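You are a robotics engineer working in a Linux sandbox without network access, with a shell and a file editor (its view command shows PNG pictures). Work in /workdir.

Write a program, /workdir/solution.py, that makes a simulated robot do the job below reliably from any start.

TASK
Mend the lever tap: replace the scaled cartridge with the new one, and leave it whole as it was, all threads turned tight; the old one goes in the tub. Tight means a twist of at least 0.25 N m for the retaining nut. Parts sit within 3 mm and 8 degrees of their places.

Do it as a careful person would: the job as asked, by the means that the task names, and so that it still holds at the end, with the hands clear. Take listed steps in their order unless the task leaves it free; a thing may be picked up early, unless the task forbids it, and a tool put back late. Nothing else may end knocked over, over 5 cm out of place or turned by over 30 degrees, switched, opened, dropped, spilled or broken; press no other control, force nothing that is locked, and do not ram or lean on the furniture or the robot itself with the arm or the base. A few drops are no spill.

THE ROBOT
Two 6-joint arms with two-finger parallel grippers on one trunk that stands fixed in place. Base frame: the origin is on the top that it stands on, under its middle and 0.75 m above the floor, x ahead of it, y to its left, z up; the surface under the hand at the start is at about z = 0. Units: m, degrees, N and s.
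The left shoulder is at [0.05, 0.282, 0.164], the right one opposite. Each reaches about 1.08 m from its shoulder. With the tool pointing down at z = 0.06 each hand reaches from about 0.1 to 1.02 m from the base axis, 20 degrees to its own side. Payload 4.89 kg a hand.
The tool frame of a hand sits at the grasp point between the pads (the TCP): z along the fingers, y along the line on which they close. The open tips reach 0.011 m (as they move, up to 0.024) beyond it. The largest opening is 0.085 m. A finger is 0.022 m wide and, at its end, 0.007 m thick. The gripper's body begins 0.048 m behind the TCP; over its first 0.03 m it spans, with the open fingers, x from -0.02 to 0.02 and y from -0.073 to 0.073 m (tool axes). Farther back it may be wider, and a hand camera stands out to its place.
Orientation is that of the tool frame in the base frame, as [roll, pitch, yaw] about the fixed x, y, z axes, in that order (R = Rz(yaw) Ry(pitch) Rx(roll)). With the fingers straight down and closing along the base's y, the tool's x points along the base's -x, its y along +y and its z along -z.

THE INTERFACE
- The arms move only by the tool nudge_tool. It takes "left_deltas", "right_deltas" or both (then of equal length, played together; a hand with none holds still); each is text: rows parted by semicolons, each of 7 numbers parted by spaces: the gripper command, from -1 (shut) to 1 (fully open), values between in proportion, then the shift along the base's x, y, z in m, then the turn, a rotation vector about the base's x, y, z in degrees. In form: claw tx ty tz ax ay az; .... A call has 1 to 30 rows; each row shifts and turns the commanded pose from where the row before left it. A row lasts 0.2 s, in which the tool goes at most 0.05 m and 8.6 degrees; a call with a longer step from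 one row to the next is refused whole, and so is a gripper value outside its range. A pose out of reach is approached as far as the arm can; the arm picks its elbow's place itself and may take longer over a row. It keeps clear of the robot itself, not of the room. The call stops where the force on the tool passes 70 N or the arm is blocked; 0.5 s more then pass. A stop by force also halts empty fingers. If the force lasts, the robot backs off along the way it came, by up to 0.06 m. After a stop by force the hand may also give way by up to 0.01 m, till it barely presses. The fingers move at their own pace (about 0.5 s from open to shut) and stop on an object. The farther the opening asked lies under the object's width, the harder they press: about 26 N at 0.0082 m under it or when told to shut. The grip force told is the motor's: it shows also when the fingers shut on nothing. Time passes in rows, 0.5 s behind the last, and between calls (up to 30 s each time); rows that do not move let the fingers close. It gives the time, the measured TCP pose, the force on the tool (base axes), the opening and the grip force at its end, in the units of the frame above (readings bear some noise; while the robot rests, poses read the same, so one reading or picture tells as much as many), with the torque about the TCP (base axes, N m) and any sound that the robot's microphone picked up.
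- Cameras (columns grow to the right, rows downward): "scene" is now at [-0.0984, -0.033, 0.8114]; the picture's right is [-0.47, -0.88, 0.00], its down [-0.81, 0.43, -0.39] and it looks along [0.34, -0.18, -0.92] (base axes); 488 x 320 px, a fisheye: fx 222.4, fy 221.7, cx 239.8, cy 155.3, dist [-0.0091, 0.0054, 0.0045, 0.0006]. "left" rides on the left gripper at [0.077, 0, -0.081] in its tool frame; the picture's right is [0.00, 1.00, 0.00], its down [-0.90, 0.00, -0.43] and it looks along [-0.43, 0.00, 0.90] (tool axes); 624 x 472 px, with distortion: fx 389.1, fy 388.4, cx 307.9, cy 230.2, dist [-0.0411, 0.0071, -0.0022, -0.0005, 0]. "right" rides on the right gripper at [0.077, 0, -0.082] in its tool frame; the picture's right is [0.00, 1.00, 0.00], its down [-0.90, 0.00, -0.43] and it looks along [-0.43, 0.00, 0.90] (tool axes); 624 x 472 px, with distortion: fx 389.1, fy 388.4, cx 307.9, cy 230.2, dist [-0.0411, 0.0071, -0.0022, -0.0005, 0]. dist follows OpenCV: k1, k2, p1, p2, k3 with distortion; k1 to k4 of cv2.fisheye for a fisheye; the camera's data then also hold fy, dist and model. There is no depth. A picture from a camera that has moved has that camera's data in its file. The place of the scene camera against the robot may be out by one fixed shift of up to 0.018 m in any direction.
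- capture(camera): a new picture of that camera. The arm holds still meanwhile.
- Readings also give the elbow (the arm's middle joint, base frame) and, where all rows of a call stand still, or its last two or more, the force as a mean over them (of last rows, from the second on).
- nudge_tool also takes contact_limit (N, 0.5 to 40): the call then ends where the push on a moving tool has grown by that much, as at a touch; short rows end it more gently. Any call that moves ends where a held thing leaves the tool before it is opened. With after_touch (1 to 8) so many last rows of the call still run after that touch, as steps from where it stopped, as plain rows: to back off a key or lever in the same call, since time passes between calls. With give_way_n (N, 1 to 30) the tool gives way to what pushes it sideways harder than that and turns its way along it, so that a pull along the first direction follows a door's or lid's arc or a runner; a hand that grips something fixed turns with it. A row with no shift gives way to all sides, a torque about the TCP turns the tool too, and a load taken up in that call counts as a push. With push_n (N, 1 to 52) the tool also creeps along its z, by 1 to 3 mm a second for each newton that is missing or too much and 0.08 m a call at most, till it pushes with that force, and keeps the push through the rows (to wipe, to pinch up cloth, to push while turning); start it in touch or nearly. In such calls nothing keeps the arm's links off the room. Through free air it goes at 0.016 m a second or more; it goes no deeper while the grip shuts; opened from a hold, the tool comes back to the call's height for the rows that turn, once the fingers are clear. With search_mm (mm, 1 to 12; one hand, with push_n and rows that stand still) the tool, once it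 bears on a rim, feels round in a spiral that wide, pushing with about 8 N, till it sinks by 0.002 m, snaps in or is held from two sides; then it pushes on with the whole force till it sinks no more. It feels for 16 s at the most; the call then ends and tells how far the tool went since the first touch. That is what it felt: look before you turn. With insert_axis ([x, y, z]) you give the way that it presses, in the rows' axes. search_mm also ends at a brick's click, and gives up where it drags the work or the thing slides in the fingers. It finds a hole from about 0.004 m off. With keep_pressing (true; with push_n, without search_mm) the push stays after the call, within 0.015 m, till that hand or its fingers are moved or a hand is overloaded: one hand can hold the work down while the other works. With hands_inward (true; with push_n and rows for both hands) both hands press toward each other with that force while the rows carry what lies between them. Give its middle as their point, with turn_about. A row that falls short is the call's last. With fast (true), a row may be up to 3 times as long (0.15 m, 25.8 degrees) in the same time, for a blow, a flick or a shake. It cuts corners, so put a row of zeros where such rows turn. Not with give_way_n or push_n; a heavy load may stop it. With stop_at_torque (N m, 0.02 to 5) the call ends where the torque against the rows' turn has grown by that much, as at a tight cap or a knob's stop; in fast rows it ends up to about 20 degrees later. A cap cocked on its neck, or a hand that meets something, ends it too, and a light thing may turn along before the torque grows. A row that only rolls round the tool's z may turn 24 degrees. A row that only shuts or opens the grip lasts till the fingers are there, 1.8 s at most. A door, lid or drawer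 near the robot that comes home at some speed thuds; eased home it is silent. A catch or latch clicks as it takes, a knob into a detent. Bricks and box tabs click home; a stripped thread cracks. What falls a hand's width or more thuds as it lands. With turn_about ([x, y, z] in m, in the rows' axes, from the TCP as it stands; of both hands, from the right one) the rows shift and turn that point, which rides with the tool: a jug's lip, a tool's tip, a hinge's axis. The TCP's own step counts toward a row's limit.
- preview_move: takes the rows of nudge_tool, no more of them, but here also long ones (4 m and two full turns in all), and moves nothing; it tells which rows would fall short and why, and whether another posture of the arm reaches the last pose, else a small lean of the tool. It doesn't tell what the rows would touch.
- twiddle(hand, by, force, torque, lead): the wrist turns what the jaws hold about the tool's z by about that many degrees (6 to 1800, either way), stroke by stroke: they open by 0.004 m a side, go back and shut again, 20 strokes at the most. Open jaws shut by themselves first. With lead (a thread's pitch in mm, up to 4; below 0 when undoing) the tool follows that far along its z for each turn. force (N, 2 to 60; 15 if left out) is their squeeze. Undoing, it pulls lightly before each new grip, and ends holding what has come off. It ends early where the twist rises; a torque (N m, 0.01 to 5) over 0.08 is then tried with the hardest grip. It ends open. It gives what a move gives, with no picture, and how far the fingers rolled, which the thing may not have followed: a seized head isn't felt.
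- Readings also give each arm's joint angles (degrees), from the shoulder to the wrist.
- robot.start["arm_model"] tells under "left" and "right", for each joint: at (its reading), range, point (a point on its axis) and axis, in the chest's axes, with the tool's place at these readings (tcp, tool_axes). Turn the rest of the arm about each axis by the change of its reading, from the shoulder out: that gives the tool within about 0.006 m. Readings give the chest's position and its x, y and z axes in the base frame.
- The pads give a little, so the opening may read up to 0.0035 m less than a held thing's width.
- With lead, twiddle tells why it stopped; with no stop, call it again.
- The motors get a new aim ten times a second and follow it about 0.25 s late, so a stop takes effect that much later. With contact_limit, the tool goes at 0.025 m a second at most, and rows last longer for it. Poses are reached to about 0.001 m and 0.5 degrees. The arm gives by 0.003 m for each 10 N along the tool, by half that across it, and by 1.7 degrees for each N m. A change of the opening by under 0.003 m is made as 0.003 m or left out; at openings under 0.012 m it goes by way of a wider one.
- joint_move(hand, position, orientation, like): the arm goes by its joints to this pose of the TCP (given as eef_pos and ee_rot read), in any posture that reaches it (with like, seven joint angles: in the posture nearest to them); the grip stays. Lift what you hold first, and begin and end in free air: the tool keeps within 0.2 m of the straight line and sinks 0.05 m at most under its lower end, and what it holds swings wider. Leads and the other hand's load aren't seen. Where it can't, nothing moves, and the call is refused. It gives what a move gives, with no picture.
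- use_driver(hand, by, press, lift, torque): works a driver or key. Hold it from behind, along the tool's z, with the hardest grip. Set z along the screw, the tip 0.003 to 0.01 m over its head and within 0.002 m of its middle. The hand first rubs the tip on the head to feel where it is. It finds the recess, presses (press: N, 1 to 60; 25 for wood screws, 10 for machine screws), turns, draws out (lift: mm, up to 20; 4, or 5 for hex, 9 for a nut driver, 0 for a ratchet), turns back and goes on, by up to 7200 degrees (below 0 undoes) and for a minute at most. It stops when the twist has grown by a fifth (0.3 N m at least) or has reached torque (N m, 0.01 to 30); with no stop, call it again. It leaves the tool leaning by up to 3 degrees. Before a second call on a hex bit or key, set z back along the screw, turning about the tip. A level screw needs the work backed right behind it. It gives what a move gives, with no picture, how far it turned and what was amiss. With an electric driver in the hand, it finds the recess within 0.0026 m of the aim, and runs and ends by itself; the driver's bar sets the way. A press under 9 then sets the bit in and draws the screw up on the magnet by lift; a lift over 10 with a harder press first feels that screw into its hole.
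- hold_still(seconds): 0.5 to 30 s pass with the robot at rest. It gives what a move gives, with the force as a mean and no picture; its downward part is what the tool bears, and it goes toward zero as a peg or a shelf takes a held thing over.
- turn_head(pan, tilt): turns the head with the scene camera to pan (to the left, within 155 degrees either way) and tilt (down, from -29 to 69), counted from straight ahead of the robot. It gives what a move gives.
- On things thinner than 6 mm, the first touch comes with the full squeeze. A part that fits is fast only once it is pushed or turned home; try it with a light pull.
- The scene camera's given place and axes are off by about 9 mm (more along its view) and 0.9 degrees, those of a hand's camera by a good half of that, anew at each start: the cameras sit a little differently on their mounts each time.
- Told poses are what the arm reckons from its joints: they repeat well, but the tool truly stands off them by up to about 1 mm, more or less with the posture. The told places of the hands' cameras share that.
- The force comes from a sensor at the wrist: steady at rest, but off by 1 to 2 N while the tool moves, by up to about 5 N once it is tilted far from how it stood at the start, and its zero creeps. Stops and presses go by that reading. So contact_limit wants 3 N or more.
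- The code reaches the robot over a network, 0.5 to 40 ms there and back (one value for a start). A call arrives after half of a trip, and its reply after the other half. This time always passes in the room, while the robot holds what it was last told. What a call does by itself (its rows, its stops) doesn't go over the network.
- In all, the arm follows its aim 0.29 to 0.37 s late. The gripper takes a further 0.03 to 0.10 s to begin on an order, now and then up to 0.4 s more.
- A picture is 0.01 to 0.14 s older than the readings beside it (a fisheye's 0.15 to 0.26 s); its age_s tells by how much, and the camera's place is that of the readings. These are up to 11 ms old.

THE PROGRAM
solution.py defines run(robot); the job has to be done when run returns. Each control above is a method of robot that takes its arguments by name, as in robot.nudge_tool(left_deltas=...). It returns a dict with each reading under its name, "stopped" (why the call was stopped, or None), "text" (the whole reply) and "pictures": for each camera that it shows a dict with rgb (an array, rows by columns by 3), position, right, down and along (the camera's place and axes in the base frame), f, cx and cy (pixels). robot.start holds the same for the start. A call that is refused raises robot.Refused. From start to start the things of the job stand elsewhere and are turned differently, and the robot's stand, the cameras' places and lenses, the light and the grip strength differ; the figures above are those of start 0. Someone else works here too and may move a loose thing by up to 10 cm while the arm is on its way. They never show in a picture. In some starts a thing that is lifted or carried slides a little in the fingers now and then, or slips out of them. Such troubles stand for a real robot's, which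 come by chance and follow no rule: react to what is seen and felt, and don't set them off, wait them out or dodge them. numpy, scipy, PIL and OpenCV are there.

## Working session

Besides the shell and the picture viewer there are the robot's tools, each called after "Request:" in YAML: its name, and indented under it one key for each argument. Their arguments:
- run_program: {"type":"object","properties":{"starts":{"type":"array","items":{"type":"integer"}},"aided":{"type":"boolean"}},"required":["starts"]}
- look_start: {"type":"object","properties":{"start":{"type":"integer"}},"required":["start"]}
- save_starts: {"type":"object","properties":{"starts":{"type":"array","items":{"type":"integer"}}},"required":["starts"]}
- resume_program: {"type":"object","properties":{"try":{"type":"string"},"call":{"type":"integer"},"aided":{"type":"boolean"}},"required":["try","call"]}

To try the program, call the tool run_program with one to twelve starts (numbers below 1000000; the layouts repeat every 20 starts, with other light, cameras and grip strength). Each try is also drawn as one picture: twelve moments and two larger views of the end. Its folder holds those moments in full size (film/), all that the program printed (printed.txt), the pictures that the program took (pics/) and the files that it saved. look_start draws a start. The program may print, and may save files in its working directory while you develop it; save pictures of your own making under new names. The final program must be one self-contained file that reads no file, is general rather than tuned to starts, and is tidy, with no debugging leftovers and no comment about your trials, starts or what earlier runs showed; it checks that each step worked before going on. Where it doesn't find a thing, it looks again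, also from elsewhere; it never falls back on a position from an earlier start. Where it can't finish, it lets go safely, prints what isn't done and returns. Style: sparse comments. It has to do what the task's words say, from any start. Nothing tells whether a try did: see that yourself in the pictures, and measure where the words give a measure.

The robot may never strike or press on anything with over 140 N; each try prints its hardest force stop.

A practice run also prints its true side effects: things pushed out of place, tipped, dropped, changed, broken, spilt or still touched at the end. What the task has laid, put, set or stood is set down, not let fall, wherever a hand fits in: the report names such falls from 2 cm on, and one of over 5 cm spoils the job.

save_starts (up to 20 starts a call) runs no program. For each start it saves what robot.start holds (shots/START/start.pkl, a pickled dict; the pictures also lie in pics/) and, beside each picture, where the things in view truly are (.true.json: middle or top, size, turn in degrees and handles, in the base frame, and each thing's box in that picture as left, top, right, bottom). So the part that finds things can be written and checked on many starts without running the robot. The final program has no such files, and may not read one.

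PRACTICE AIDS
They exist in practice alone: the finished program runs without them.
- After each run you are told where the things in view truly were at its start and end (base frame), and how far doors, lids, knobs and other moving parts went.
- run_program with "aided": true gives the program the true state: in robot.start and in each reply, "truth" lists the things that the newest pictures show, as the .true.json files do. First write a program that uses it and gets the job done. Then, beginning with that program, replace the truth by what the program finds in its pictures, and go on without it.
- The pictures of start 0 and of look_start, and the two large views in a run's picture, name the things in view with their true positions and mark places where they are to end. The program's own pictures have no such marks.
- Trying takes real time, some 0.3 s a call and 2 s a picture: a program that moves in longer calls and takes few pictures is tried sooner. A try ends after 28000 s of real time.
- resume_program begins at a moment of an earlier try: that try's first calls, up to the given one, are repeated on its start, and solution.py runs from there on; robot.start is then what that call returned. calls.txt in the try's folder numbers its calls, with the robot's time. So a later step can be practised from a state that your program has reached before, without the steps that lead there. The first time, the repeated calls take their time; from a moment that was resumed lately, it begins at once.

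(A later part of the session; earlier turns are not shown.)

```bash
cd /workdir && cat mk.sh && wc -l dev/core.py && sed -n 1,330p dev/core.py
```

```text
#!/bin/bash
# mk.sh dev|drops|final
cd /workdir
case $1 in
 final) cp dev/core.py solution.py;;
 dev) cat dev/core.py dev/proxy.py > solution.py;;
 *) cat dev/core.py dev/proxy.py dev/$1.py > solution.py;;
esac
python -m py_compile solution.py
1369 dev/core.py
"""Mends the lever tap with the right hand: strips it, swaps the cartridge and builds it up again."""
import math
from collections import namedtuple
from contextlib import suppress
from dataclasses import dataclass
from functools import cache, cached_property
from itertools import chain, product
from operator import itemgetter

import cv2
import numpy as np
from scipy.optimize import least_squares
from scipy.spatial.transform import Rotation

# Lengths are in m, but the drawings of the parts are in mm. Angles are in degrees.
# At heading 0 a spout, handle or lug points at the robot; at yaw 0 the hand's camera is on that side.
# A positive lean or tilt takes the top of the hand or of a part towards the camera's side.
MAT_TOP, PLATE_TOP, TUB_FLOOR, TUB_RIM = 0.005, 0.015, 0.009, 0.035
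DOT_HEIGHT, DOT_RADIUS = 0.023, 0.007
THREAD_START, THREAD_TURN, PITCH = 0.0875, 1425, 0.0015
CAMERA_IN_TOOL = np.array([0.077, 0.0, -0.082])
SHOULDER_HEIGHT, UPPER_ARM, FOREARM = 0.164, 0.425, 0.392
WRIST_ASIDE, WRIST_BACK, WRIST_UP, WRIST_RADIUS = 0.134, 0.1, 0.242, 0.05
ELBOW_ROOM, CEILING = 0.575, 0.42
LEANS = (-50, 35)
HOVER = 0.045
TRIES = 6
UP = np.array([0.0, 0.0, 1.0])
by_score = itemgetter(0)


# A place to grip a part that does not stand: its width, its height, how far out on the handle it is,
# the least height on the part to which the fingers may reach, and whether they close along the part's axis.
Waist = namedtuple("Waist", "width height out floor faces", defaults=(0, -1, False))


@dataclass(frozen=True)
class Part:
    name: str
    seat: float  # height of its foot on the tap
    hold: float  # height of the TCP over its foot
    width: float  # between the fingers
    radius: float
    height: float
    section: tuple  # radius and height of the corners of half its cross-section
    rims: tuple  # those that show when it stands: radius, height and half the arc that faces the camera
    skin: tuple  # radius and height of a face, least and most yellowness of it
    clear: float  # fit of the rims that counts as seen
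    plain: float  # fit of the whole contour that counts as seen
    rest: tuple  # where it is laid aside, from the tap

    @property
    def opening(self):
        return max(self.width + 0.018, 0.04)

    @property
    def waists(self):
        if self in (OLD, NEW):
            return Waist(0.035, 0.024), Waist(self.width, 0.066, floor=0.053)
        waists = Waist(self.width, self.height / 2), Waist(self.height, self.height / 2, faces=True)
        return waists + (Waist(0.020, 0.023, out=0.052),) * (self is LEVER)


CARTRIDGE = ((0, 0), (17.5, 0), (17.5, 44.5), (12, 44.5), (12, 51.3), (5, 51.3), (5, 71.2), (0, 71.2))
CARTRIDGE_RIMS = ((5, 71.2, 180), (5, 52.3, 70), (12, 51.3, 130), (17.4, 44.5, 130), (17.75, 2.5, 70))
LEVER = Part("lever", seat=0.109, hold=0.0255, width=0.046, radius=0.024, height=0.023,
             section=((5, 0), (22.8, 0), (22.8, 17), (20.5, 20.7), (7, 23), (0, 23), (0, 16), (5, 16)),
             rims=((7, 23, 180), (23, 18, 180)),
             skin=(15, 22, -1, 1), clear=0.45, plain=0.47, rest=(0.115, -0.215))
SHROUD = Part("shroud", seat=0.079, hold=0.023, width=0.057, radius=0.029, height=0.031,
              section=((27, 0), (28.6, 0), (28.6, 30.8), (9, 30.8), (9, 28.8), (27, 28.8)),
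              rims=((9, 30.3, 180), (28.6, 30.8, 180)),
              skin=(19, 30, -0.35, 0.35), clear=0.53, plain=0.49, rest=(0.112, -0.125))
NUT = Part("retaining nut", seat=0.082, hold=0.0235, width=0.050, radius=0.026, height=0.024,
           section=((22.3, 0), (25.5, 0), (25.5, 23.4), (12.8, 23.4), (12.8, 19.5), (22.3, 19.5)),
           rims=((12.8, 23.3, 180), (25.3, 23.4, 180), (25.7, 1, 70)),
           skin=(19, 23.3, 0.25, 0.8), clear=0.48, plain=0.46, rest=(0.105, 0.15))
RING = Part("thrust ring", seat=0.097, hold=0.0236, width=0.039, radius=0.020, height=0.005,
            section=((12.7, 0), (20.2, 0), (20.2, 5), (12.7, 5)),
            rims=((12.7, 4.5, 180), (20.2, 5, 180)),
            skin=(16.5, 5, -0.1, 0.1), clear=0.55, plain=0.55, rest=(0.105, 0.075))
OLD = Part("scaled cartridge", seat=0.053, hold=0.0775, width=0.010, radius=0.022, height=0.072,
           section=CARTRIDGE, rims=CARTRIDGE_RIMS,
           skin=(14.7, 44.5, 0.06, 0.32), clear=0.38, plain=0.43, rest=(0.06, -0.1))
NEW = Part("new cartridge", seat=0.053, hold=0.0775, width=0.010, radius=0.022, height=0.072,
           section=CARTRIDGE, rims=CARTRIDGE_RIMS + ((17, 11, 70),),
           skin=(14.7, 44.5, -0.8, -0.2), clear=0.4, plain=0.42, rest=(0.0, 0.14))
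LUG_TOP = [[(18.5, y, 43.3), (21, y, 43.3)] for y in (-3.3, 3.3)] + [[(21, -2.5, 43.3), (21, 2.5, 43.3)]]
LUG_FACE = [[(21, y, 32), (21, y, 43)] for y in (-3.3, 3.3)] + [[(21, -2.5, 30.5), (21, 2.5, 30.5)]]
HANDLE = [[(25, side * 11.5, z), (81, side * 8.7, 30.5)] for side in (1, -1) for z in (19, 21.3)]
HANDLE += [[(83, -6.7, 30.5), (83, 6.7, 30.5)]]

# A rounded box in its owner's frame: its middle, half sizes, corner radius and top.
Shape = namedtuple("Shape", "x y half_x half_y radius top")
MAT = Shape(0, 0, 0.125, 0.29, 0, MAT_TOP)
LEAFLET = tuple(Shape(front + 0.2, 0, 0.2, 0.6, 0, top) for front, top in ((0.135, 0.06), (0.175, 0.13), (0.225, 0.28)))
DISPENSER = Shape(0.35, 0.41, 0.2, 0.2, 0, 1)
PLATE = Shape(-0.01, 0, 0.065, 0.07, 0, PLATE_TOP)
SPOUT = Shape(-0.055, 0, 0.049, 0.016, 0, 0.082)
TAP = (Shape(0, 0, 0, 0, 0.029, 0.08), Shape(0, 0, 0, 0, 0.022, 0.092), SPOUT)
TUB = Shape(0, 0, 0.045, 0.06, 0, TUB_RIM)
TUB_WALLS = tuple(wall for side in (1, -1) for wall in (Shape(side * 0.043, 0, 0, 0.058, 0.002, TUB_RIM),
                                                        Shape(0, side * 0.058, 0.043, 0, 0.002, TUB_RIM)))
MAST = Shape(0, 0, 0, 0, 0.04, 1)
OTHER_SHOULDER = Shape(0.07, 0, 0.07, 0, 0.085, 0.3)
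# Places about the tap that do not show from above.
NOOKS = ((0, 0.045, 0.01), (0, -0.045, 0.01), (0.045, 0, 0.01), (-0.06, 0, 0.065),
         (-0.05, 0.025, 0.01), (-0.05, -0.025, 0.01), (-0.1, 0, 0))

# A part in any pose: its middle, the way its top points and, of the lever, the way its handle points.
Lie = namedtuple("Lie", "middle axis handle")
# How to take such a part, and the hand's lean and the part's tilt when it is set down.
Plan = namedtuple("Plan", "cost pose lean tilt waist opening")


class Trouble(Exception):
    """A step did not work and may be tried again."""


class NoRoom(Trouble):
    """The arm cannot go there."""


def wrap(angle):
    return (angle + 180) % 360 - 180


def level(angle):
    angle = np.radians(angle)
    return np.stack([np.cos(angle), np.sin(angle), np.zeros_like(angle)], -1)


def bearing(vector):
    return np.degrees(np.arctan2(vector[..., 1], vector[..., 0]))


def turned(vector, angle):
    """Vectors turned about the vertical."""
    vector, angle = np.asarray(vector, float), np.asarray(angle, float)
    flat = vector[..., :1] * level(angle) + vector[..., 1:2] * level(angle + 90)
    return flat[..., :2] if vector.shape[-1] == 2 else flat + vector * UP


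def leaned(vector, lean):
    """Vectors of the hand at yaw 0, leaned over."""
    vector, lean = np.asarray(vector, float), -np.asarray(lean, float)
    return turned(vector[..., [2, 0, 1]], lean)[..., [1, 2, 0]]


def unit(vector):
    return vector / (np.linalg.norm(vector, axis=-1, keepdims=True) + 1e-12)


def lattice(reach, step):
    ticks = [np.arange(-round(r / s), round(r / s) + 1) * s for r, s in np.broadcast(reach, step)]
    return np.stack(np.meshgrid(*ticks, indexing="ij"), -1).reshape(-1, len(ticks))


def soft_best(candidates, scores, sharpness=60):
    weights = np.exp(sharpness * (scores - scores.max()))
    return weights @ candidates / weights.sum()


def distance_to(shape, pose, points):
    """Level distance of points from a shape whose owner stands at pose (x, y, heading)."""
    local = turned(points[..., :2] - pose[:2], -pose[2]) - (shape.x, shape.y)
    beyond = np.abs(local) - (shape.half_x, shape.half_y)
    return np.linalg.norm(np.maximum(beyond, 0), axis=-1) + np.minimum(beyond.max(-1), 0) - shape.radius


def upper_hull(heights):
    """Indices of the corners of a taut line laid over evenly spaced heights."""
    corners = [0]
    while corners[-1] < len(heights) - 1:
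        ahead = heights[corners[-1] + 1:] - heights[corners[-1]]
        steps = np.arange(1, len(ahead) + 1)
        corners.append(corners[-1] + 1 + int(np.argmax(ahead / steps + 1e-9 * steps)))
    return corners


def fingertip(opening):
    """How far the fingers reach beyond the TCP."""
    return np.interp(opening, (0.01, 0.039, 0.057, 0.085), (0.024, 0.0227, 0.0197, 0.011))


def tool_axes(yaw, lean):
    return Rotation.from_euler("ZY", [yaw, 180 - lean], degrees=True)


class View:
    """One picture with the place of its camera."""

    def __init__(self, picture, tcp=None, tool=None, mount=None):
        self.rgb = np.asarray(picture["rgb"], np.float32)
        self.focal = np.array([picture["f"], picture.get("fy", picture["f"])])
        self.centre = np.array([picture["cx"], picture["cy"]])
        self.dist = np.asarray(picture.get("dist", np.zeros(5)), float)
        self.fisheye = picture.get("model") == "fisheye"
        self.told_axes = np.column_stack([picture["right"], picture["down"], picture["along"]])
        self.origin, self.axes = np.array(picture["position"]), self.told_axes
        self.tcp, self.tool = tcp, tool
        if mount is not None:
            self.mounted(mount)

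    def mounted(self, mount):
        self.origin = self.tcp + self.tool.apply(CAMERA_IN_TOOL + mount[:3])
        self.axes = self.told_axes @ Rotation.from_rotvec(mount[3:]).as_matrix()
        return self

    def bend(self, xy):
        k = self.dist
        x, y = xy[..., :1], xy[..., 1:]
        if self.fisheye:
            r = np.hypot(x, y) + 1e-9
            t = np.arctan(r)
            return xy * t * np.polyval([*k[3::-1], 1], t * t) / r
        r2 = np.minimum(x * x + y * y, 2.0)
        skew = [2 * k[2] * x * y + k[3] * (r2 + 2 * x * x), k[2] * (r2 + 2 * y * y) + 2 * k[3] * x * y]
        return xy * (1 + k[0] * r2 + k[1] * r2 * r2) + np.concatenate(skew, -1)

    def project(self, points):
        seen = (points - self.origin) @ self.axes
        return self.centre + self.focal * self.bend(seen[..., :2] / np.maximum(seen[..., 2:], 0.02))

    def on_plane(self, pixels, z):
        seen = (np.asarray(pixels, float) - self.centre) / self.focal
        xy = seen.copy()
        for _ in range(15):
            xy += seen - self.bend(xy)
        ray = np.concatenate([xy, np.ones_like(xy[..., :1])], -1) @ self.axes.T
        return self.origin + ray * (z - self.origin[2]) / np.minimum(ray[..., 2:], -0.05)

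    def pixel_size(self, point):
        return np.linalg.norm(point - self.origin) / self.focal[0]

    def pick(self, image, pixels, outside=0.0):
        flat = pixels.reshape(-1, 2).astype(np.float32)
        rows = np.resize(flat, (len(flat) // 1000 + 1, 1000, 2))
        values = cv2.remap(image, rows, None, cv2.INTER_LINEAR, borderValue=outside)
        return values.reshape(-1, *image.shape[2:])[:len(flat)].reshape(pixels.shape[:-1] + image.shape[2:])

    def sample(self, image, points):
        return self.pick(image, self.project(points), math.nan)

    @cached_property
    def tints(self):
        """How red, how blue and how yellow each pixel is."""
        soft = cv2.GaussianBlur(self.rgb, (0, 0), 0.6)
        r, g, b = np.moveaxis(soft, -1, 0)
        top = soft.max(-1) + 12
        return (r - np.maximum(g, b)) / top, (b - np.maximum(r, g)) / top, (g - b) / top

    @cached_property
    def tensor(self):
        soft = cv2.GaussianBlur(self.rgb, (0, 0), 0.8)
        gx, gy = cv2.Sobel(soft, cv2.CV_32F, 1, 0) / 8, cv2.Sobel(soft, cv2.CV_32F, 0, 1) / 8
        return np.stack([(gx * gx).sum(-1), (gx * gy).sum(-1), (gy * gy).sum(-1)], -1)

    def trace(self, points, tangents):
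        pixels = self.project(points)
        return pixels, unit(self.project(points + 1e-4 * tangents) - pixels)

    def edges(self, points, tangents):
        pixels, ways = self.trace(points, tangents)
        return edge_strength(self.pick(self.tensor, pixels), ways)

    def edge_maps(self, slack):
        """For twelve directions, the clearest edge within so many pixels of each pixel."""
        disc = cv2.getStructuringElement(cv2.MORPH_ELLIPSE, (2 * slack + 1, 2 * slack + 1))
        return np.array([cv2.dilate(np.float32(edge_strength(self.tensor, way)), disc)
                         for way in level(np.arange(12) * 15)])


def edge_strength(tensor, ways):
    """How clearly edges run these ways, from 0 to 1."""
    (xx, xy, yy), u, v = np.moveaxis(tensor, -1, 0), ways[..., 0], ways[..., 1]
    along = np.maximum(xx * u * u + 2 * xy * u * v + yy * v * v, 0)
    edge = np.maximum(np.sqrt(np.maximum(xx + yy - along, 0)) - 1.5 * np.sqrt(along) - 0.5, 0)
    return edge / (edge + 3)


def in_chunks(score, candidates):
    return np.concatenate([score(chunk) for chunk in np.array_split(candidates, len(candidates) // 3000 + 1)])


def rim_points(view, feet, radius, height, arc, count):
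    angles = bearing(view.origin - feet)[:, None] + arc * (2 * np.arange(count) + 1 - count) / count
    return feet[:, None] + (level(angles) * radius + [0, 0, height]) / 1000, level(angles + 90)


def rim_fit(views, part, feet, count):
    """How well the rims of a part that stands at each of these feet show in the pictures."""
    return np.concatenate([view.edges(*rim_points(view, feet, r, z, arc, max(6, round(count * arc / 180))))
                           for view in views for r, z, arc in part.rims], 1).mean(1)


def frame(axis, towards):
    """Rows of axes: z is given, and x points as near as may be towards something."""
    side = unit(np.cross(axis, towards))
    return np.array([np.cross(side, axis), side, axis])


def has_skin(view, part, foot, axis=UP):
    radius, height, least, most = part.skin
    face = (level(np.arange(0, 360, 15)) * radius + [0, 0, height]) / 1000
    yellow = view.sample(view.tints[2], foot + face @ frame(axis, view.origin - foot))
    return np.mean((yellow > least) & (yellow < most)) > 0.6


def match(views, part, guess, reach):
    """The foot of an upright part within reach (x, y, z) of the guess, and how well its rims fit there."""
    step = 2.5 * views[0].pixel_size(guess)
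    feet = guess + lattice(reach, step)
    fits = in_chunks(lambda chunk: rim_fit(views, part, chunk, 16), feet)
    feet = (feet[np.argsort(fits)[-5:], None] + lattice(np.minimum(reach, step), step / 3)).reshape(-1, 3)
    fits = rim_fit(views, part, feet, 36)
    return soft_best(feet, fits), fits.max()


@cache
def contour(part, slant):
    """Points and tangents of the edges, about a part's middle, that show from so far off its axis towards x."""
    points, tangents = [], []
    for (r, z), (next_r, next_z) in zip(part.section, np.roll(part.section, -1, 0)):
        for angle in np.linspace(0, 360, round(1.2 * r), endpoint=False):
            points.append(r * level(angle) + [0, 0, z])
            tangents.append(level(angle + 90))
        if next_r == r:
            for height in np.arange(z + 2.5, next_z, 5 / max(math.sin(math.radians(slant)), 0.1)):
                points += [(0, r, height), (0, -r, height)]
```

```bash
cd /workdir && ls runs/023_start180 | head -30 && cat runs/023_start180/printed.txt | tail -40 && tail -60 runs/023_start180/log.txt | cut -c1-260
```

```text
001_find_tap_.pkl
002_find_tap_.pkl
003_set_out_.pkl
004_set_out_.pkl
005_set_out_.pkl
006_set_out_.pkl
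007_set_out_.pkl
008_set_out_.pkl
009_set_out_.pkl
010_overview_newcar.pkl
011_overview_newcar.pkl
012_stands_free_newcar.pkl
013_stands_free_newcar.pkl
014_sight_on_tap_levlev.pkl
015_sight_on_tap_levlev.pkl
016_overview_levlev.pkl
017_sight_on_tap_levlev.pkl
018_sight_on_tap_levlev.pkl
019_look_round_levlev.pkl
020_look_round_levlev.pkl
021_look_round_levlev.pkl
calls.txt
film
film.png
log.txt
pics
printed.txt
solution.py
Trying again: practice drop
Trying again: the arm does not reach there
While letting go: the arm does not reach there
While letting go: the arm does not reach there
While letting go: the arm does not reach there
Trying again: there is no room for the arm
While letting go: the arm does not reach there
While letting go: the arm does not reach there
While letting go: the arm does not reach there
Trying again: there is no room for the arm
While letting go: the arm does not reach there
While letting go: the arm does not reach there
While letting go: the arm does not reach there
Trying again: there is no room for the arm
While letting go: the arm does not reach there
While letting go: the arm does not reach there
While letting go: the arm does not reach there
Stopped: there is no room for the arm. Not done: take off the lever, take off the shroud, take off the retaining nut, take off the thrust ring, put the scaled cartridge in the tub, fit the new cartridge, fit the thrust ring, fit the retaining nut, fit the shroud, fit the lever.
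While letting go: the arm does not reach there
While letting go: the arm does not reach there
While letting go: the arm does not reach there
    plan_turn [237.  21. 139. 186. -35.] w0.046 o0.055 lean 22 tilt -0 cost -24
68 r t=80.7 roll<hop<travel<take_fallen<retrieve<locate<take_off levlev p=260.2 20.3 233.6 y=-89.7 l=0 F=0.2 0.4 -0.3 Tz=0.00 g=85.3 ey=-423  
69 r t=87.3 follow<hop<travel<take_fallen<retrieve<locate<take_off levlev p=241.4 20.4 212.9 y=134.0 l=0 F=0.2 -0.2 -0.2 Tz=0.01 g=85.3 ey=-423  
70 r t=89.4 follow<hop<travel<take_fallen<retrieve<locate<take_off levlev p=237.9 20.4 207.6 y=186.4 l=0 F=0.1 0.0 -0.1 Tz=0.02 g=85.3 ey=-425  
71 r t=91.0 follow<hop<travel<take_fallen<retrieve<locate<take_off levlev p=237.1 20.7 209.7 y=191.5 l=35 F=-1.3 0.4 0.7 Tz=-0.04 g=85.3 ey=-433  
72 r t=92.1 stay<spread<take_fallen<retrieve<locate<take_off levlev p=237.1 20.8 209.6 y=191.4 l=35 F=-1.3 0.3 0.6 Tz=-0.03 g=55.2 ey=-433  
73 r t=92.9 follow<take_fallen<retrieve<locate<take_off levlev p=236.9 20.7 209.5 y=191.5 l=35 F=-1.3 0.3 0.9 Tz=-0.02 g=55.2 ey=-433  
74 r t=98.4 rise<feel_down<take_fallen<retrieve<locate<take_off levlev p=236.4 20.9 139.9 y=191.5 l=35 F=-1.3 0.4 1.5 Tz=-0.03 g=55.2 ey=-381  
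75 r t=99.4 stay<spread<close_on<take_fallen<retrieve<locate<take_off levlev p=236.4 20.9 139.9 y=191.5 l=35 F=-1.4 0.6 1.4 Tz=-0.05 g=51.2 ey=-381  
76 r t=101.1 stay<spread<close_on<take_fallen<retrieve<locate<take_off levlev p=236.4 20.9 140.0 y=191.5 l=35 F=-1.4 0.5 1.8 Tz=-0.05 g=45.6 ey=-381  
77 r t=107.8 rise<lift<take_fallen<retrieve<locate<take_off levlev p=236.6 20.3 494.5 y=191.5 l=35 F=-1.5 0.6 -0.6 Tz=-0.07 g=45.6 ey=-485  
78 r t=113.0 rise<lift<take_fallen<retrieve<locate<take_off levlev p=236.9 20.6 756.2 y=191.6 l=35 F=-1.8 0.3 -0.4 Tz=-0.03 g=45.6 ey=-273  ['right hand out of reach, approached as far as the arm can: row 23 (row 23: joint 3 at its end (1 is at the shoulder); 
PRINT Trying again: the arm does not reach there
79 r t=113.8 rise<free_hand<recover levlev p=236.3 20.2 757.8 y=191.8 l=36 F=-1.4 0.4 -0.7 Tz=-0.04 g=45.6 ey=-273  ['right hand out of reach, approached as far as the arm can: row 1 (row 1: joint 3 at its end (1 is at the shoulder); short by 0.004 m and 0.0 d
PRINT While letting go: the arm does not reach there
80 r t=114.7 rise<free_hand<recover levlev p=236.3 19.3 758.6 y=191.8 l=36 F=-1.5 0.7 -0.2 Tz=-0.06 g=45.6 ey=-274  ['right hand out of reach, approached as far as the arm can: row 1 (row 1: joint 3 at its end (1 is at the shoulder); short by 0.004 m and 0.0 d
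PRINT While letting go: the arm does not reach there
81 r t=115.5 rise<free_hand<recover levlev p=236.5 18.4 760.4 y=192.0 l=36 F=-1.5 1.0 -0.4 Tz=-0.11 g=45.6 ey=-275  ['right hand out of reach, approached as far as the arm can: row 1 (row 1: joint 3 at its end (1 is at the shoulder); short by 0.004 m and 0.0 d
PRINT While letting go: the arm does not reach there
82 r t=116.6 stay<spread<sight_on_tap<locate<take_off levlev p=236.5 18.5 760.5 y=192.0 l=36 F=-1.8 0.8 1.2 Tz=-0.09 g=64.4 ey=-275  ['heard: thud']
PRINT Trying again: there is no room for the arm
83 r t=117.7 stay<spread<free_hand<recover levlev p=236.5 18.5 760.4 y=192.0 l=36 F=-1.6 0.6 0.9 Tz=-0.07 g=76.4 ey=-275  
84 r t=118.5 rise<free_hand<recover levlev p=236.5 18.2 761.0 y=192.1 l=36 F=-1.4 0.8 1.0 Tz=-0.07 g=76.4 ey=-275  ['right hand out of reach, approached as far as the arm can: row 1 (row 1: joint 3 at its end (1 is at the shoulder); short by 0.014 m and 0.0 de
PRINT While letting go: the arm does not reach there
85 r t=119.5 stay<spread<free_hand<recover levlev p=236.5 18.2 761.0 y=192.1 l=36 F=-1.4 0.9 0.9 Tz=-0.08 g=85.3 ey=-275  
86 r t=120.4 rise<free_hand<recover levlev p=236.3 18.2 761.7 y=192.2 l=36 F=-1.6 0.9 0.9 Tz=-0.08 g=85.3 ey=-275  ['right hand out of reach, approached as far as the arm can: row 1 (row 1: joint 3 at its end (1 is at the shoulder); short by 0.014 m and 0.0 de
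PRINT While letting go: the arm does not reach there
87 r t=121.2 rise<free_hand<recover levlev p=237.5 17.0 762.8 y=192.2 l=36 F=-1.6 0.7 1.4 Tz=-0.08 g=85.3 ey=-276  ['right hand out of reach, approached as far as the arm can: row 1 (row 1: joint 3 at its end (1 is at the shoulder); short by 0.014 m and 0.0 de
PRINT While letting go: the arm does not reach there
88 r t=122.3 stay<spread<sight_on_tap<locate<take_off levlev p=236.5 17.2 762.8 y=192.2 l=36 F=-1.4 0.5 1.2 Tz=-0.05 g=64.4 ey=-276  
PRINT Trying again: there is no room for the arm
89 r t=123.4 stay<spread<free_hand<recover levlev p=237.4 17.3 762.6 y=192.2 l=36 F=-1.3 0.3 1.3 Tz=-0.05 g=76.4 ey=-276  
90 r t=124.2 rise<free_hand<recover levlev p=237.4 16.9 763.3 y=192.3 l=36 F=-1.7 0.3 1.4 Tz=-0.06 g=76.4 ey=-276  ['right hand out of reach, approached as far as the arm can: row 1 (row 1: joint 3 at its end (1 is at the shoulder); short by 0.014 m and 0.0 de
PRINT While letting go: the arm does not reach there
91 r t=125.3 stay<spread<free_hand<recover levlev p=237.6 16.8 764.2 y=192.4 l=36 F=-1.6 0.6 1.1 Tz=-0.06 g=85.3 ey=-276  
92 r t=126.1 rise<free_hand<recover levlev p=237.6 16.7 765.1 y=192.4 l=37 F=-1.8 0.9 0.9 Tz=-0.09 g=85.3 ey=-277  ['right hand out of reach, approached as far as the arm can: row 1 (row 1: joint 3 at its end (1 is at the shoulder); short by 0.014 m and 0.0 de
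PRINT While letting go: the arm does not reach there
93 r t=127.0 rise<free_hand<recover levlev p=237.3 15.6 765.9 y=192.5 l=37 F=-1.7 0.7 1.1 Tz=-0.10 g=85.3 ey=-277  ['right hand out of reach, approached as far as the arm can: row 1 (row 1: joint 3 at its end (1 is at the shoulder); short by 0.014 m and 0.0 de
PRINT While letting go: the arm does not reach there
94 r t=128.0 stay<spread<sight_on_tap<locate<take_off levlev p=237.3 15.6 765.9 y=192.5 l=37 F=-1.4 0.7 1.1 Tz=-0.09 g=64.4 ey=-277  
PRINT Trying again: there is no room for the arm
95 r t=129.1 stay<spread<free_hand<recover levlev p=237.3 15.6 765.9 y=192.5 l=37 F=-1.6 0.7 1.2 Tz=-0.09 g=76.4 ey=-277  
96 r t=129.9 rise<free_hand<recover levlev p=237.5 15.5 766.6 y=192.6 l=37 F=-1.6 1.0 1.0 Tz=-0.10 g=76.4 ey=-278  ['right hand out of reach, approached as far as the arm can: row 1 (row 1: joint 3 at its end (1 is at the shoulder); short by 0.014 m and 0.0 de
PRINT While letting go: the arm does not reach there
97 r t=131.0 stay<spread<free_hand<recover levlev p=237.6 15.5 766.6 y=192.6 l=37 F=-1.5 1.1 1.2 Tz=-0.11 g=85.3 ey=-278  
98 r t=132.0 rise<free_hand<recover levlev p=237.5 15.2 768.2 y=192.8 l=37 F=-1.6 0.8 1.2 Tz=-0.10 g=85.3 ey=-278  ['right hand out of reach, approached as far as the arm can: row 1 (row 1: joint 3 at its end (1 is at the shoulder); short by 0.014 m and 0.0 de
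PRINT While letting go: the arm does not reach there
99 r t=132.8 rise<free_hand<recover levlev p=237.5 15.1 768.7 y=192.9 l=37 F=-1.7 1.0 1.2 Tz=-0.12 g=85.3 ey=-278  ['right hand out of reach, approached as far as the arm can: row 1 (row 1: joint 3 at its end (1 is at the shoulder); short by 0.014 m and 0.0 de
PRINT While letting go: the arm does not reach there
100 r t=133.9 stay<spread<sight_on_tap<locate<take_off levlev p=237.5 15.2 768.7 y=192.8 l=37 F=-1.6 0.7 0.9 Tz=-0.09 g=64.4 ey=-278  
PRINT Stopped: there is no room for the arm. Not done: take off the lever, take off the shroud, take off the retaining nut, take off the thrust ring, put the scaled cartridge in the tub, fit the new cartridge, fit the thrust ring, fit the retaining nut, fit th
101 r t=134.9 stay<spread<free_hand<recover  p=237.5 15.2 768.6 y=192.9 l=37 F=-1.5 0.8 1.3 Tz=-0.10 g=76.4 ey=-278  
102 r t=135.8 rise<free_hand<recover  p=237.3 14.1 769.8 y=192.9 l=37 F=-1.7 0.9 1.4 Tz=-0.11 g=76.4 ey=-279  ['right hand out of reach, approached as far as the arm can: row 1 (row 1: joint 3 at its end (1 is at the shoulder); short by 0.014 m and 0.0 degrees
PRINT While letting go: the arm does not reach there
103 r t=136.8 stay<spread<free_hand<recover  p=237.3 14.1 769.7 y=192.9 l=37 F=-1.9 0.7 1.1 Tz=-0.09 g=85.3 ey=-279  
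104 r t=137.7 rise<free_hand<recover  p=237.4 14.1 770.4 y=192.9 l=37 F=-1.8 0.9 1.1 Tz=-0.10 g=85.3 ey=-279  ['right hand out of reach, approached as far as the arm can: row 1 (row 1: joint 3 at its end (1 is at the shoulder); short by 0.014 m and 0.0 degrees
PRINT While letting go: the arm does not reach there
105 r t=138.5 rise<free_hand<recover  p=237.4 13.6 771.6 y=193.2 l=37 F=-1.7 1.0 1.2 Tz=-0.12 g=85.3 ey=-280  ['right hand out of reach, approached as far as the arm can: row 1 (row 1: joint 3 at its end (1 is at the shoulder); short by 0.014 m and 0.0 degrees
PRINT While letting go: the arm does not reach there
END w=175
```

```bash
cd /workdir && sed -n 330,720p dev/core.py
```

```text
                points += [(0, r, height), (0, -r, height)]
                tangents += [(0, 0, 1)] * 2
    points, tangents = np.array(points), np.array(tangents)
    solid = cv2.fillPoly(np.zeros((600, 600), np.uint8), [np.int32(np.add(part.section, (0, 70)) * 2.5)], 1)
    rays = points[:, None] + np.arange(2, 60, 0.7)[:, None] * leaned(UP, -slant)
    cells = np.int32(2.5 * np.stack([rays[..., 2] + 70, np.linalg.norm(rays[..., :2], axis=-1) + 0.3]))
    shows = solid[tuple(cells)].sum(1) < 2
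    return points[shows] / 1000 - [0, 0, part.height / 2], tangents[shows]


def place_contour(views, maps, part, middle, axis, shifts):
    """The fit of a part with this axis at the best of these shifts, and its middle there."""
    total, count = 0, 0
    for view, edge_map in zip(views, maps):
        sight = unit(view.origin - middle)
        points, tangents = contour(part, 3 * round(math.degrees(math.acos(sight @ axis)) / 3))
        axes = frame(axis, sight)
        pixels, ways = view.trace(middle + points @ axes, tangents @ axes)
        strides = (1, edge_map.shape[2])
        cells = np.round(bearing(ways) / 15) % 12 * edge_map[0].size + np.round(pixels) @ strides
        moves = np.round(view.project(middle + shifts) - view.project(middle)) @ strides
        total += edge_map.take(np.int32(cells)[:, None] + np.int32(moves), mode="clip").sum(0)
        count += len(points)
    return total.max() / (count + 40), middle + shifts[total.argmax()], axis


def fit_lie(views, part, place):
    """How a part lies about this place, in any pose, and how well it fits."""
    maps, found = [view.edge_maps(4) for view in views], []
    shifts = lattice((0.024, 0.024, 0.012), (0.003, 0.003, 0.004))
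    for tilt in range(0, 91 if part is RING else 181, 10):
        for way in np.linspace(0, 360, 1 + round(32 * math.sin(math.radians(tilt))), endpoint=False):
            axis = turned(leaned(UP, tilt), way)
            depth = max(r * np.linalg.norm(axis[:2]) - z * axis[2] for r, z in part.section) / 1000
            middle = place + [0, 0, depth + axis[2] * part.height / 2 + 0.012]
            found.append(place_contour(views, maps, part, middle, axis, shifts))
    for keep, slack, turn, step in ((30, 2, 0.07, 0.0012), (8, 1, 0.035, 0.0006), (8, 1, 0.02, 0.0004)):
        maps, shifts = [view.edge_maps(slack) for view in views], lattice((3 * step,) * 3, step)
        found = [max((place_contour(views, maps, part, middle, unit(axis + tweak @ frame(axis, (1, 2, 3))), shifts)
                      for tweak in lattice((turn, turn, 0), turn)), key=by_score)
                 for _, middle, axis in sorted(found, key=by_score)[-keep:]]
    if part is LEVER:
        return max((add_handle(views, fit, middle, side * axis) for fit, middle, axis in found for side in (1, -1)),
                   key=by_score)
    fit, middle, axis = max(found, key=by_score)
    return fit, Lie(middle, axis, np.zeros(3))


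def add_handle(views, head_fit, middle, axis):
    """The fit of the whole lever with its head like this, and how it lies."""
    ways, axes = np.arange(0, 360, 1.5), frame(axis, (1, 2, 3))
    points, tangents = (turned(each, ways[:, None]) @ axes for each in along_lines(np.divide(HANDLE, 1000), 10))
    fits = np.mean([view.edges(middle - axis * LEVER.height / 2 + points, tangents) for view in views], (0, 2))
    return (head_fit + fits.max()) / 2, Lie(middle, axis, level(ways[fits.argmax()]) @ axes)


def along_lines(lines, count):
    lines, along = np.asarray(lines, float), (np.arange(count) + 0.5)[:, None] / count
    points = lines[:, None, 0] * (1 - along) + lines[:, None, 1] * along
    return points.reshape(-1, 3), unit(np.repeat(lines[:, 1] - lines[:, 0], count, 0))


def line_fit(view, origins, headings, lines, count):
    """How well the straight edges of a thing show, for each of its origins and headings."""
    (points, tangents), headings = along_lines(lines, count), np.reshape(headings, (-1, 1))
    return view.edges(np.reshape(origins, (-1, 1, 3)) + turned(points, headings), turned(tangents, headings)).mean(1)


def fit_outline(views, shape, pose, reach):
    """The pose (x, y, heading) of a rectangle within reach of a guess, and how well its edges fit."""
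    corners = [(shape.x + i * shape.half_x, j * shape.half_y, shape.top) for i, j in ((1, 1), (1, -1), (-1, -1), (-1, 1))]
    lines = list(zip(corners, corners[1:] + corners[:1]))

    def fit(poses):
        return np.mean([line_fit(view, poses * [1, 1, 0], poses[:, 2], lines, 16) for view in views], 0)

    step = np.array([0.002, 0.002, math.degrees(0.002 / shape.half_y)])
    poses = pose + lattice(reach, step)
    poses = poses[in_chunks(fit, poses).argmax()] + lattice(np.minimum(reach, step), step / 5)
    fits = fit(poses)
    return soft_best(poses, fits, 150), fits.max()


def fit_dot(view, middle, heading):
    """Fits the lever's red and blue dot: its middle, the lever's heading and how well it fits."""
    cells = lattice((0.0105, 0.0105, 0), 0.00035)
    rgb = np.nan_to_num(view.sample(view.rgb, middle + cells))
    tint = rgb[:, 0] - rgb[:, 2]
    soft = 0.7 * view.pixel_size(middle)

    def fit(x):
        offsets = cells - [x[0], x[1], 0]
        inside = 0.5 + 0.5 * np.tanh((DOT_RADIUS - np.linalg.norm(offsets, axis=1)) / soft)
        left = 0.5 + 0.5 * np.tanh(offsets @ level(x[2] + 90) / soft)
        basis = np.column_stack([inside * left, inside * (1 - left), 1 - inside])
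        levels = np.linalg.lstsq(basis, tint, rcond=None)[0]
        return basis @ levels - tint, levels

    x = least_squares(lambda x: fit(x)[0], [0, 0, heading], x_scale=[0.001, 0.001, 6], max_nfev=25).x
    miss, (red, blue, _) = fit(x)
    return middle + [x[0], x[1], 0], wrap(x[2]), (1 - miss.var() / (tint.var() + 1)) * (red > 15 and blue < -15)


def find_dot(view, z):
    """The middle of the lever's dot at this height and the lever's heading, or None."""
    red, blue, _ = view.tints
    _, _, stats, spots = cv2.connectedComponentsWithStats((red > 0.25).astype(np.uint8))
    cells = lattice((0.011, 0.011, 0), 0.0005)
    best, least = None, 0.75
    for area, spot in zip(stats[1:, 4], spots[1:]):
        point = view.on_plane(spot, z)
        other_half = cells[view.sample(blue, point + cells) > 0.25]
        if 20e-6 < area * view.pixel_size(point) ** 2 < 250e-6 and len(other_half) >= 80:
            across = -np.median(other_half, axis=0)
            middle, heading, fit = fit_dot(view, point - across / 2, bearing(across) - 90)
            if fit > least:
                best, least = (middle, heading), fit
    return best


def spot_dot(views):
    """Where the lever's dot is, at any height, if two of the pictures show it."""
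    normals, sums = [], []
    for view in views:
        dot = next(filter(None, (find_dot(view, z) for z in (0.028, 0.06, 0.09, 0.125))), None)
        if dot:
            way = unit(dot[0] - view.origin)
            normals.append(np.eye(3) - np.outer(way, way))
            sums.append(normals[-1] @ view.origin)
    return np.linalg.solve(sum(normals), sum(sums)) if len(sums) >= 2 else None


def lug_heading(view, foot):
    """The new cartridge's heading by its lug, and whether the lug was seen face on."""
    facing = bearing(view.origin - foot)
    for lines, reach, least in ((LUG_FACE, 35, 0.58), (LUG_TOP, 150, 0.35)):
        ways = facing + np.arange(-reach, reach + 0.1, 0.5)
        pale = view.sample(view.tints[1], foot + level(ways) * 0.0195 + [0, 0, 0.0433]) < 0.25
        fits = line_fit(view, foot, ways, np.array(lines) / 1000, 5) * pale
        if fits.max() > least:
            near = np.abs(ways - ways[fits.argmax()]) < 10
            return wrap(soft_best(ways[near], fits[near]) - 180), lines is LUG_FACE
    return facing, False  # hidden behind the stem


def is_navy(rgb):
    r, g, b = np.moveaxis(rgb, -1, 0)
    return (b - r > 0.2 * (b + 12)) & (g < 115)


def find_mat(view):
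    """The middle of the blue mat in the head's picture, or None."""
    cells = lattice((0.35, 0.6, 0), 0.01).reshape(71, 121, 3) + [0.42, 0, MAT_TOP]
    navy = is_navy(view.sample(view.rgb, cells)).astype(np.float32)
    cover = cv2.boxFilter(navy, -1, (59, 25), borderType=cv2.BORDER_CONSTANT)
    return soft_best(cells.reshape(-1, 3), cover.ravel())[:2] if cover.max() > 0.35 else None


def find_tub(view):
    """The pose of the red tub, or None."""
    outlines = cv2.findContours((view.tints[0] > 0.3).astype(np.uint8), cv2.RETR_EXTERNAL, cv2.CHAIN_APPROX_NONE)[0]
    if not outlines:
        return None
    rim = view.on_plane(max(outlines, key=cv2.contourArea)[:, 0], TUB_RIM)
    middle, sides, angle = cv2.minAreaRect(rim[:, :2].astype(np.float32))
    heading = (angle + 90 * (sides[0] > sides[1]) + 90) % 180 - 90
    pose, fit = fit_outline([view], TUB, np.r_[middle, heading], (0.014, 0.014, 4))
    return pose if fit > 0.4 else None


def calibrate(views, pixels, guess):
    """The camera's true seat on the hand and the dot's place, from pictures of the dot all round."""
    def errors(x):
        misses = [view.mounted(x[:6]).project(x[6:]) - pixel for view, pixel in zip(views, pixels)]
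        return np.r_[np.ravel(misses) / 0.4, x[:3] / 0.004, x[3:6] / 0.008, (x[8] - guess[2]) / 0.0007]

    best = least_squares(errors, np.r_[np.zeros(6), guess], x_scale=0.001, loss="soft_l1", f_scale=2).x
    return best[:6], best[6:], 0.4 * np.median(np.abs(errors(best)[:2 * len(views)]))


class Hand:
    """One arm; a pose is x, y, z, yaw and the lean of the fingers away from the camera's side."""

    def __init__(self, robot, side, reply):
        self.robot, self.side, self.reply = robot, side, reply
        model = robot.start["arm_model"][side]
        self.base, self.sense = np.array(model["point"][0][:2]), model["axis"][0][2]
        self.opening, self.held_width = 0.085, None
        self.heard = ""

    def read(self, name):
        return np.array(self.reply[f"{self.side}_{name}"], float)

    @property
    def pos(self):
        return self.read("eef_pos")

    @property
    def tool(self):
        return Rotation.from_euler("xyz", self.read("ee_rot"), degrees=True)

    @property
    def yaw(self):
        joints = self.read("joint angles")
        rough = self.sense * (joints[0] - joints[6])
        return rough + wrap(bearing(self.tool.apply([0, 1, 0])) - 90 - rough)

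    @property
    def pose(self):
        return np.r_[self.pos, self.yaw, math.degrees(math.asin(self.tool.apply([0, 0, 1]) @ level(self.yaw)))]

    def pan(self, xy):
        """The shoulder's pan with the tool over this place; the wrist rolls 160 degrees to either side of it."""
        out = np.asarray(xy)[..., :2] - self.base
        return bearing(out) - np.degrees(np.arcsin(np.minimum(WRIST_ASIDE / np.linalg.norm(out, axis=-1), 1)))

    def nearest_yaw(self, xy, yaw):
        pan = self.pan(xy)
        return pan + np.clip(wrap(yaw - pan), -160, 160)

    def wrist(self, poses):
        """The middles of the wrist's three joints, from the tool to the forearm, for each pose."""
        up = turned(leaned(UP, poses[:, 4]), poses[:, 3])
        last = poses[:, :3] + WRIST_UP * up
        right = level(self.pan(last) - 90)
        middle = last + WRIST_BACK * unit(np.cross(right, up))
        return np.stack([last, middle, middle + WRIST_ASIDE * right], 1)

    def reaches(self, poses, least_y):
        """Whether the arm can take each of these poses with its elbow no farther to the right than this."""
        joints = self.wrist(poses)
        way, reach = level(self.pan(joints[:, 0])), joints[:, 2] - [*self.base, SHOULDER_HEIGHT]
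        span = np.linalg.norm(reach, axis=1)
        bend = np.arccos(np.minimum((UPPER_ARM ** 2 + span ** 2 - FOREARM ** 2) / (2 * UPPER_ARM * span), 1))
        elbow = UPPER_ARM * np.cos(np.arctan2(reach[:, 2], (reach * way).sum(1)) + bend)
        return (self.base[1] + elbow * way[:, 1] > least_y) & (span > 0.175) & (span < 0.8)

    def play(self, steps, **guards):
        """Plays rows of shift and turn; tells whether one of the guards ended them."""
        claw = 2 * self.opening / 0.085 - 1
        for first in range(0, len(steps), 30):
            rows = "; ".join(" ".join(f"{v:.6f}" for v in (claw, *step)) for step in steps[first:first + 30])
            self.reply = self.robot.nudge_tool(**{f"{self.side}_deltas": rows}, **guards)
            self.heard += "".join(line for line in self.reply["text"].splitlines() if "heard" in line)
            stopped = self.reply["stopped"]
            if stopped:
                if self.held_width if "left the tool" in stopped else not guards:
                    raise Trouble(stopped)
                return True
            if "out of reach" in self.reply["text"]:
                raise NoRoom("the arm does not reach there")
        return False

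    def follow(self, poses, pace=0.035):
        here, axes, steps = self.pose, self.tool, []
        for goal in np.atleast_2d(poses):
            change = goal - here
            count = max(1, math.ceil(max(np.linalg.norm(change[:3]) / pace, np.linalg.norm(change[3:]) / 7.5)))
            for k in range(1, count + 1):
                before, axes = axes, tool_axes(*(here + change * k / count)[3:])
                steps.append([*change[:3] / count, *(axes * before.inv()).as_rotvec(degrees=True)])
            here = goal
        self.play(steps)
        if np.linalg.norm(self.pos - here[:3]) > 0.004 or abs(self.yaw - here[3]) > 4:
            raise Trouble("the hand fell short of its aim")

    def rise(self, height, pace=0.02, **guards):
        count = max(1, math.ceil(abs(height) / pace))
        return self.play([[0, 0, height / count, 0, 0, 0]] * count, **guards)

    def feel_down(self, z, pace=0.002):
        """Lowers the tool till it touches or comes to this height; tells whether it touched."""
        return self.rise(z - self.pos[2], pace, contact_limit=4)

    def roll(self, angle, rise=0.0, pace=23, **guards):
        count = max(1, math.ceil(abs(angle) / pace))
        return self.play([[0, 0, rise / count, 0, 0, angle / count]] * count, **guards)

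    def stay(self, count=1, **guards):
        return self.play([[0] * 6] * count, **guards)

    def spread(self, opening):
        opening = np.clip(opening, 0, 0.085)
        if abs(opening - self.opening) > 0.0005:
            self.opening, self.held_width = opening, None
            self.stay()

    def holds(self):
        return self.held_width and abs(self.read("finger_gap") - self.held_width) < 0.0045

    def close_on(self, width):
        self.spread(min(self.opening, width + 0.005))
        self.spread(width - 0.009)
        self.held_width = width
        if not self.holds():
            raise Trouble("the fingers missed their hold")

    def twist(self):
        """The torque against a clockwise turn, as a mean over three readings."""
        readings = [self.read("ft_torque")[2]]
        for _ in range(2):
            self.stay()
            readings.append(self.read("ft_torque")[2])
        return float(np.mean(readings))

    def outline(self, opening):
        """The hand as level discs: x, y and height from the TCP at yaw 0, and radius."""
        half = opening / 2
        tip = fingertip(opening)
        discs = [(0.007, half + 0.004, -tip, 0.005), (-0.007, half + 0.004, -tip, 0.005),
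                 (0, half + 0.01, 0.005, 0.012), (0, half + 0.02, 0.025, 0.016), (0, 0.053, 0.048, 0.021),
                 (0, 0.018, 0.048, 0.022), (-0.08, 0.02, 0.063, 0.03)]
        neck = [(0, 0, z, 0.04) for z in (0.078, 0.12, 0.16)]
        return np.array([(x, side * y, z, r) for x, y, z, r in discs for side in (1, -1)] + neck)


class Job:
    def __init__(self, robot):
        self.robot = robot
        self.hand = Hand(robot, "right", robot.start)
        self.other = Hand(robot, "left", robot.start)
        self.mount = np.zeros(6)
        self.mat = self.tap = self.tub = None  # poses: x, y, heading
        self.feet, self.headings = {}, {}  # of the parts that are not in the hand
        self.load = None  # the part in the hand
        self.load_drop = self.load_turn = 0.0  # its foot's depth under the TCP, and its heading less the yaw
        self.load_discs = None  # the room that it takes, even after a slide
        self.first_views = {}  # of the kit as it was found
        self.misses = []  # poses at which a fallen part could not be taken

    # The room as far as it is known

    def on_tap(self, part):
        return part in self.feet and self.feet[part][2] > 0.04

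    def sits(self, part):
        askew = part is LEVER and abs(wrap(self.headings[part] - self.tap[2])) > 5
        return abs(self.feet[part][2] - part.seat) < 0.0028 and not askew

    def ground(self, xy):
        height = np.zeros(np.shape(xy)[:-1])
        for shape, pose, top in ((MAT, self.mat, MAT_TOP), (TUB, self.tub, TUB_FLOOR), (PLATE, self.tap, PLATE_TOP)):
            height = np.where(distance_to(shape, pose, xy) < 0, top, height)
        return height

    def part_shapes(self, but=None):
        for part, foot in self.feet.items():
            if part is but:
                continue
            pose = np.r_[foot[:2], self.headings.get(part, 0)]
            yield Shape(0, 0, 0, 0, 0.006 if part in (OLD, NEW) else part.radius, foot[2] + part.height), pose
            if part in (OLD, NEW):
                yield Shape(0, 0, 0, 0, 0.018, foot[2] + 0.045), pose
            if part is LEVER:
                yield Shape(-0.05, 0, 0.034, 0.012, 0, foot[2] + 0.032), pose

    def obstacles(self, but):
        fixed = (((PLATE, *TAP), self.tap), ((MAT, *LEAFLET, DISPENSER), self.mat), (TUB_WALLS, self.tub),
                 ((TUB._replace(top=TUB_FLOOR),), self.tub), ((MAST,), np.zeros(3)),
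                 ((OTHER_SHOULDER,), np.r_[self.other.base, 40]))
        yield from ((shape, pose) for shapes, pose in fixed for shape in shapes if shape is not but)
        yield from self.part_shapes(but)

    def hidden(self, view, points, margin):
        """Which of these low points the tap or a known part covers in a picture."""
        covered = False
        for shape, pose in [*self.part_shapes(), *((shape, self.tap) for shape in TAP)]:
            for z in np.arange(shape.top, max(shape.top - 0.05, 0), -0.02):
                behind = view.origin + (points - view.origin) * (view.origin[2] - z) / (view.origin - points)[..., 2:]
                covered |= distance_to(shape, pose, behind) < margin
        return covered

    def lowest(self, poses, discs, room, but=None):
        """For each pose, the least height of the TCP at which these discs and the wrist clear everything."""
        offsets = turned(leaned(discs[:, :3], poses[:, 4:]), poses[:, 3:4])
        offsets[..., 2] -= discs[:, 3] * np.abs(np.sin(np.radians(poses[:, 4:])))
        offsets = np.hstack([offsets, self.hand.wrist(poses) - poses[:, None, :3] - [0, 0, WRIST_RADIUS]])
        radii = np.r_[discs[:, 3], [WRIST_RADIUS] * 3] + room
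        points, tops = poses[:, None, :2] + offsets[..., :2], np.zeros(offsets.shape[:2])
        for shape, pose in self.obstacles(but):
            tops = np.where(distance_to(shape, pose, points) < radii, np.maximum(tops, shape.top), tops)
        return (tops - offsets[..., 2]).max(1)

    def footprint(self, part, depth):
        discs = [(0, 0, -depth, part.radius)]
        if part is LEVER:
            discs += [(*turned((-out, 0), self.load_turn), 0.012 - depth, 0.016) for out in (0.035, 0.055, 0.072)]
        return np.array(discs)

    def clear_height(self, poses):
        discs = self.hand.outline(self.hand.opening)
```

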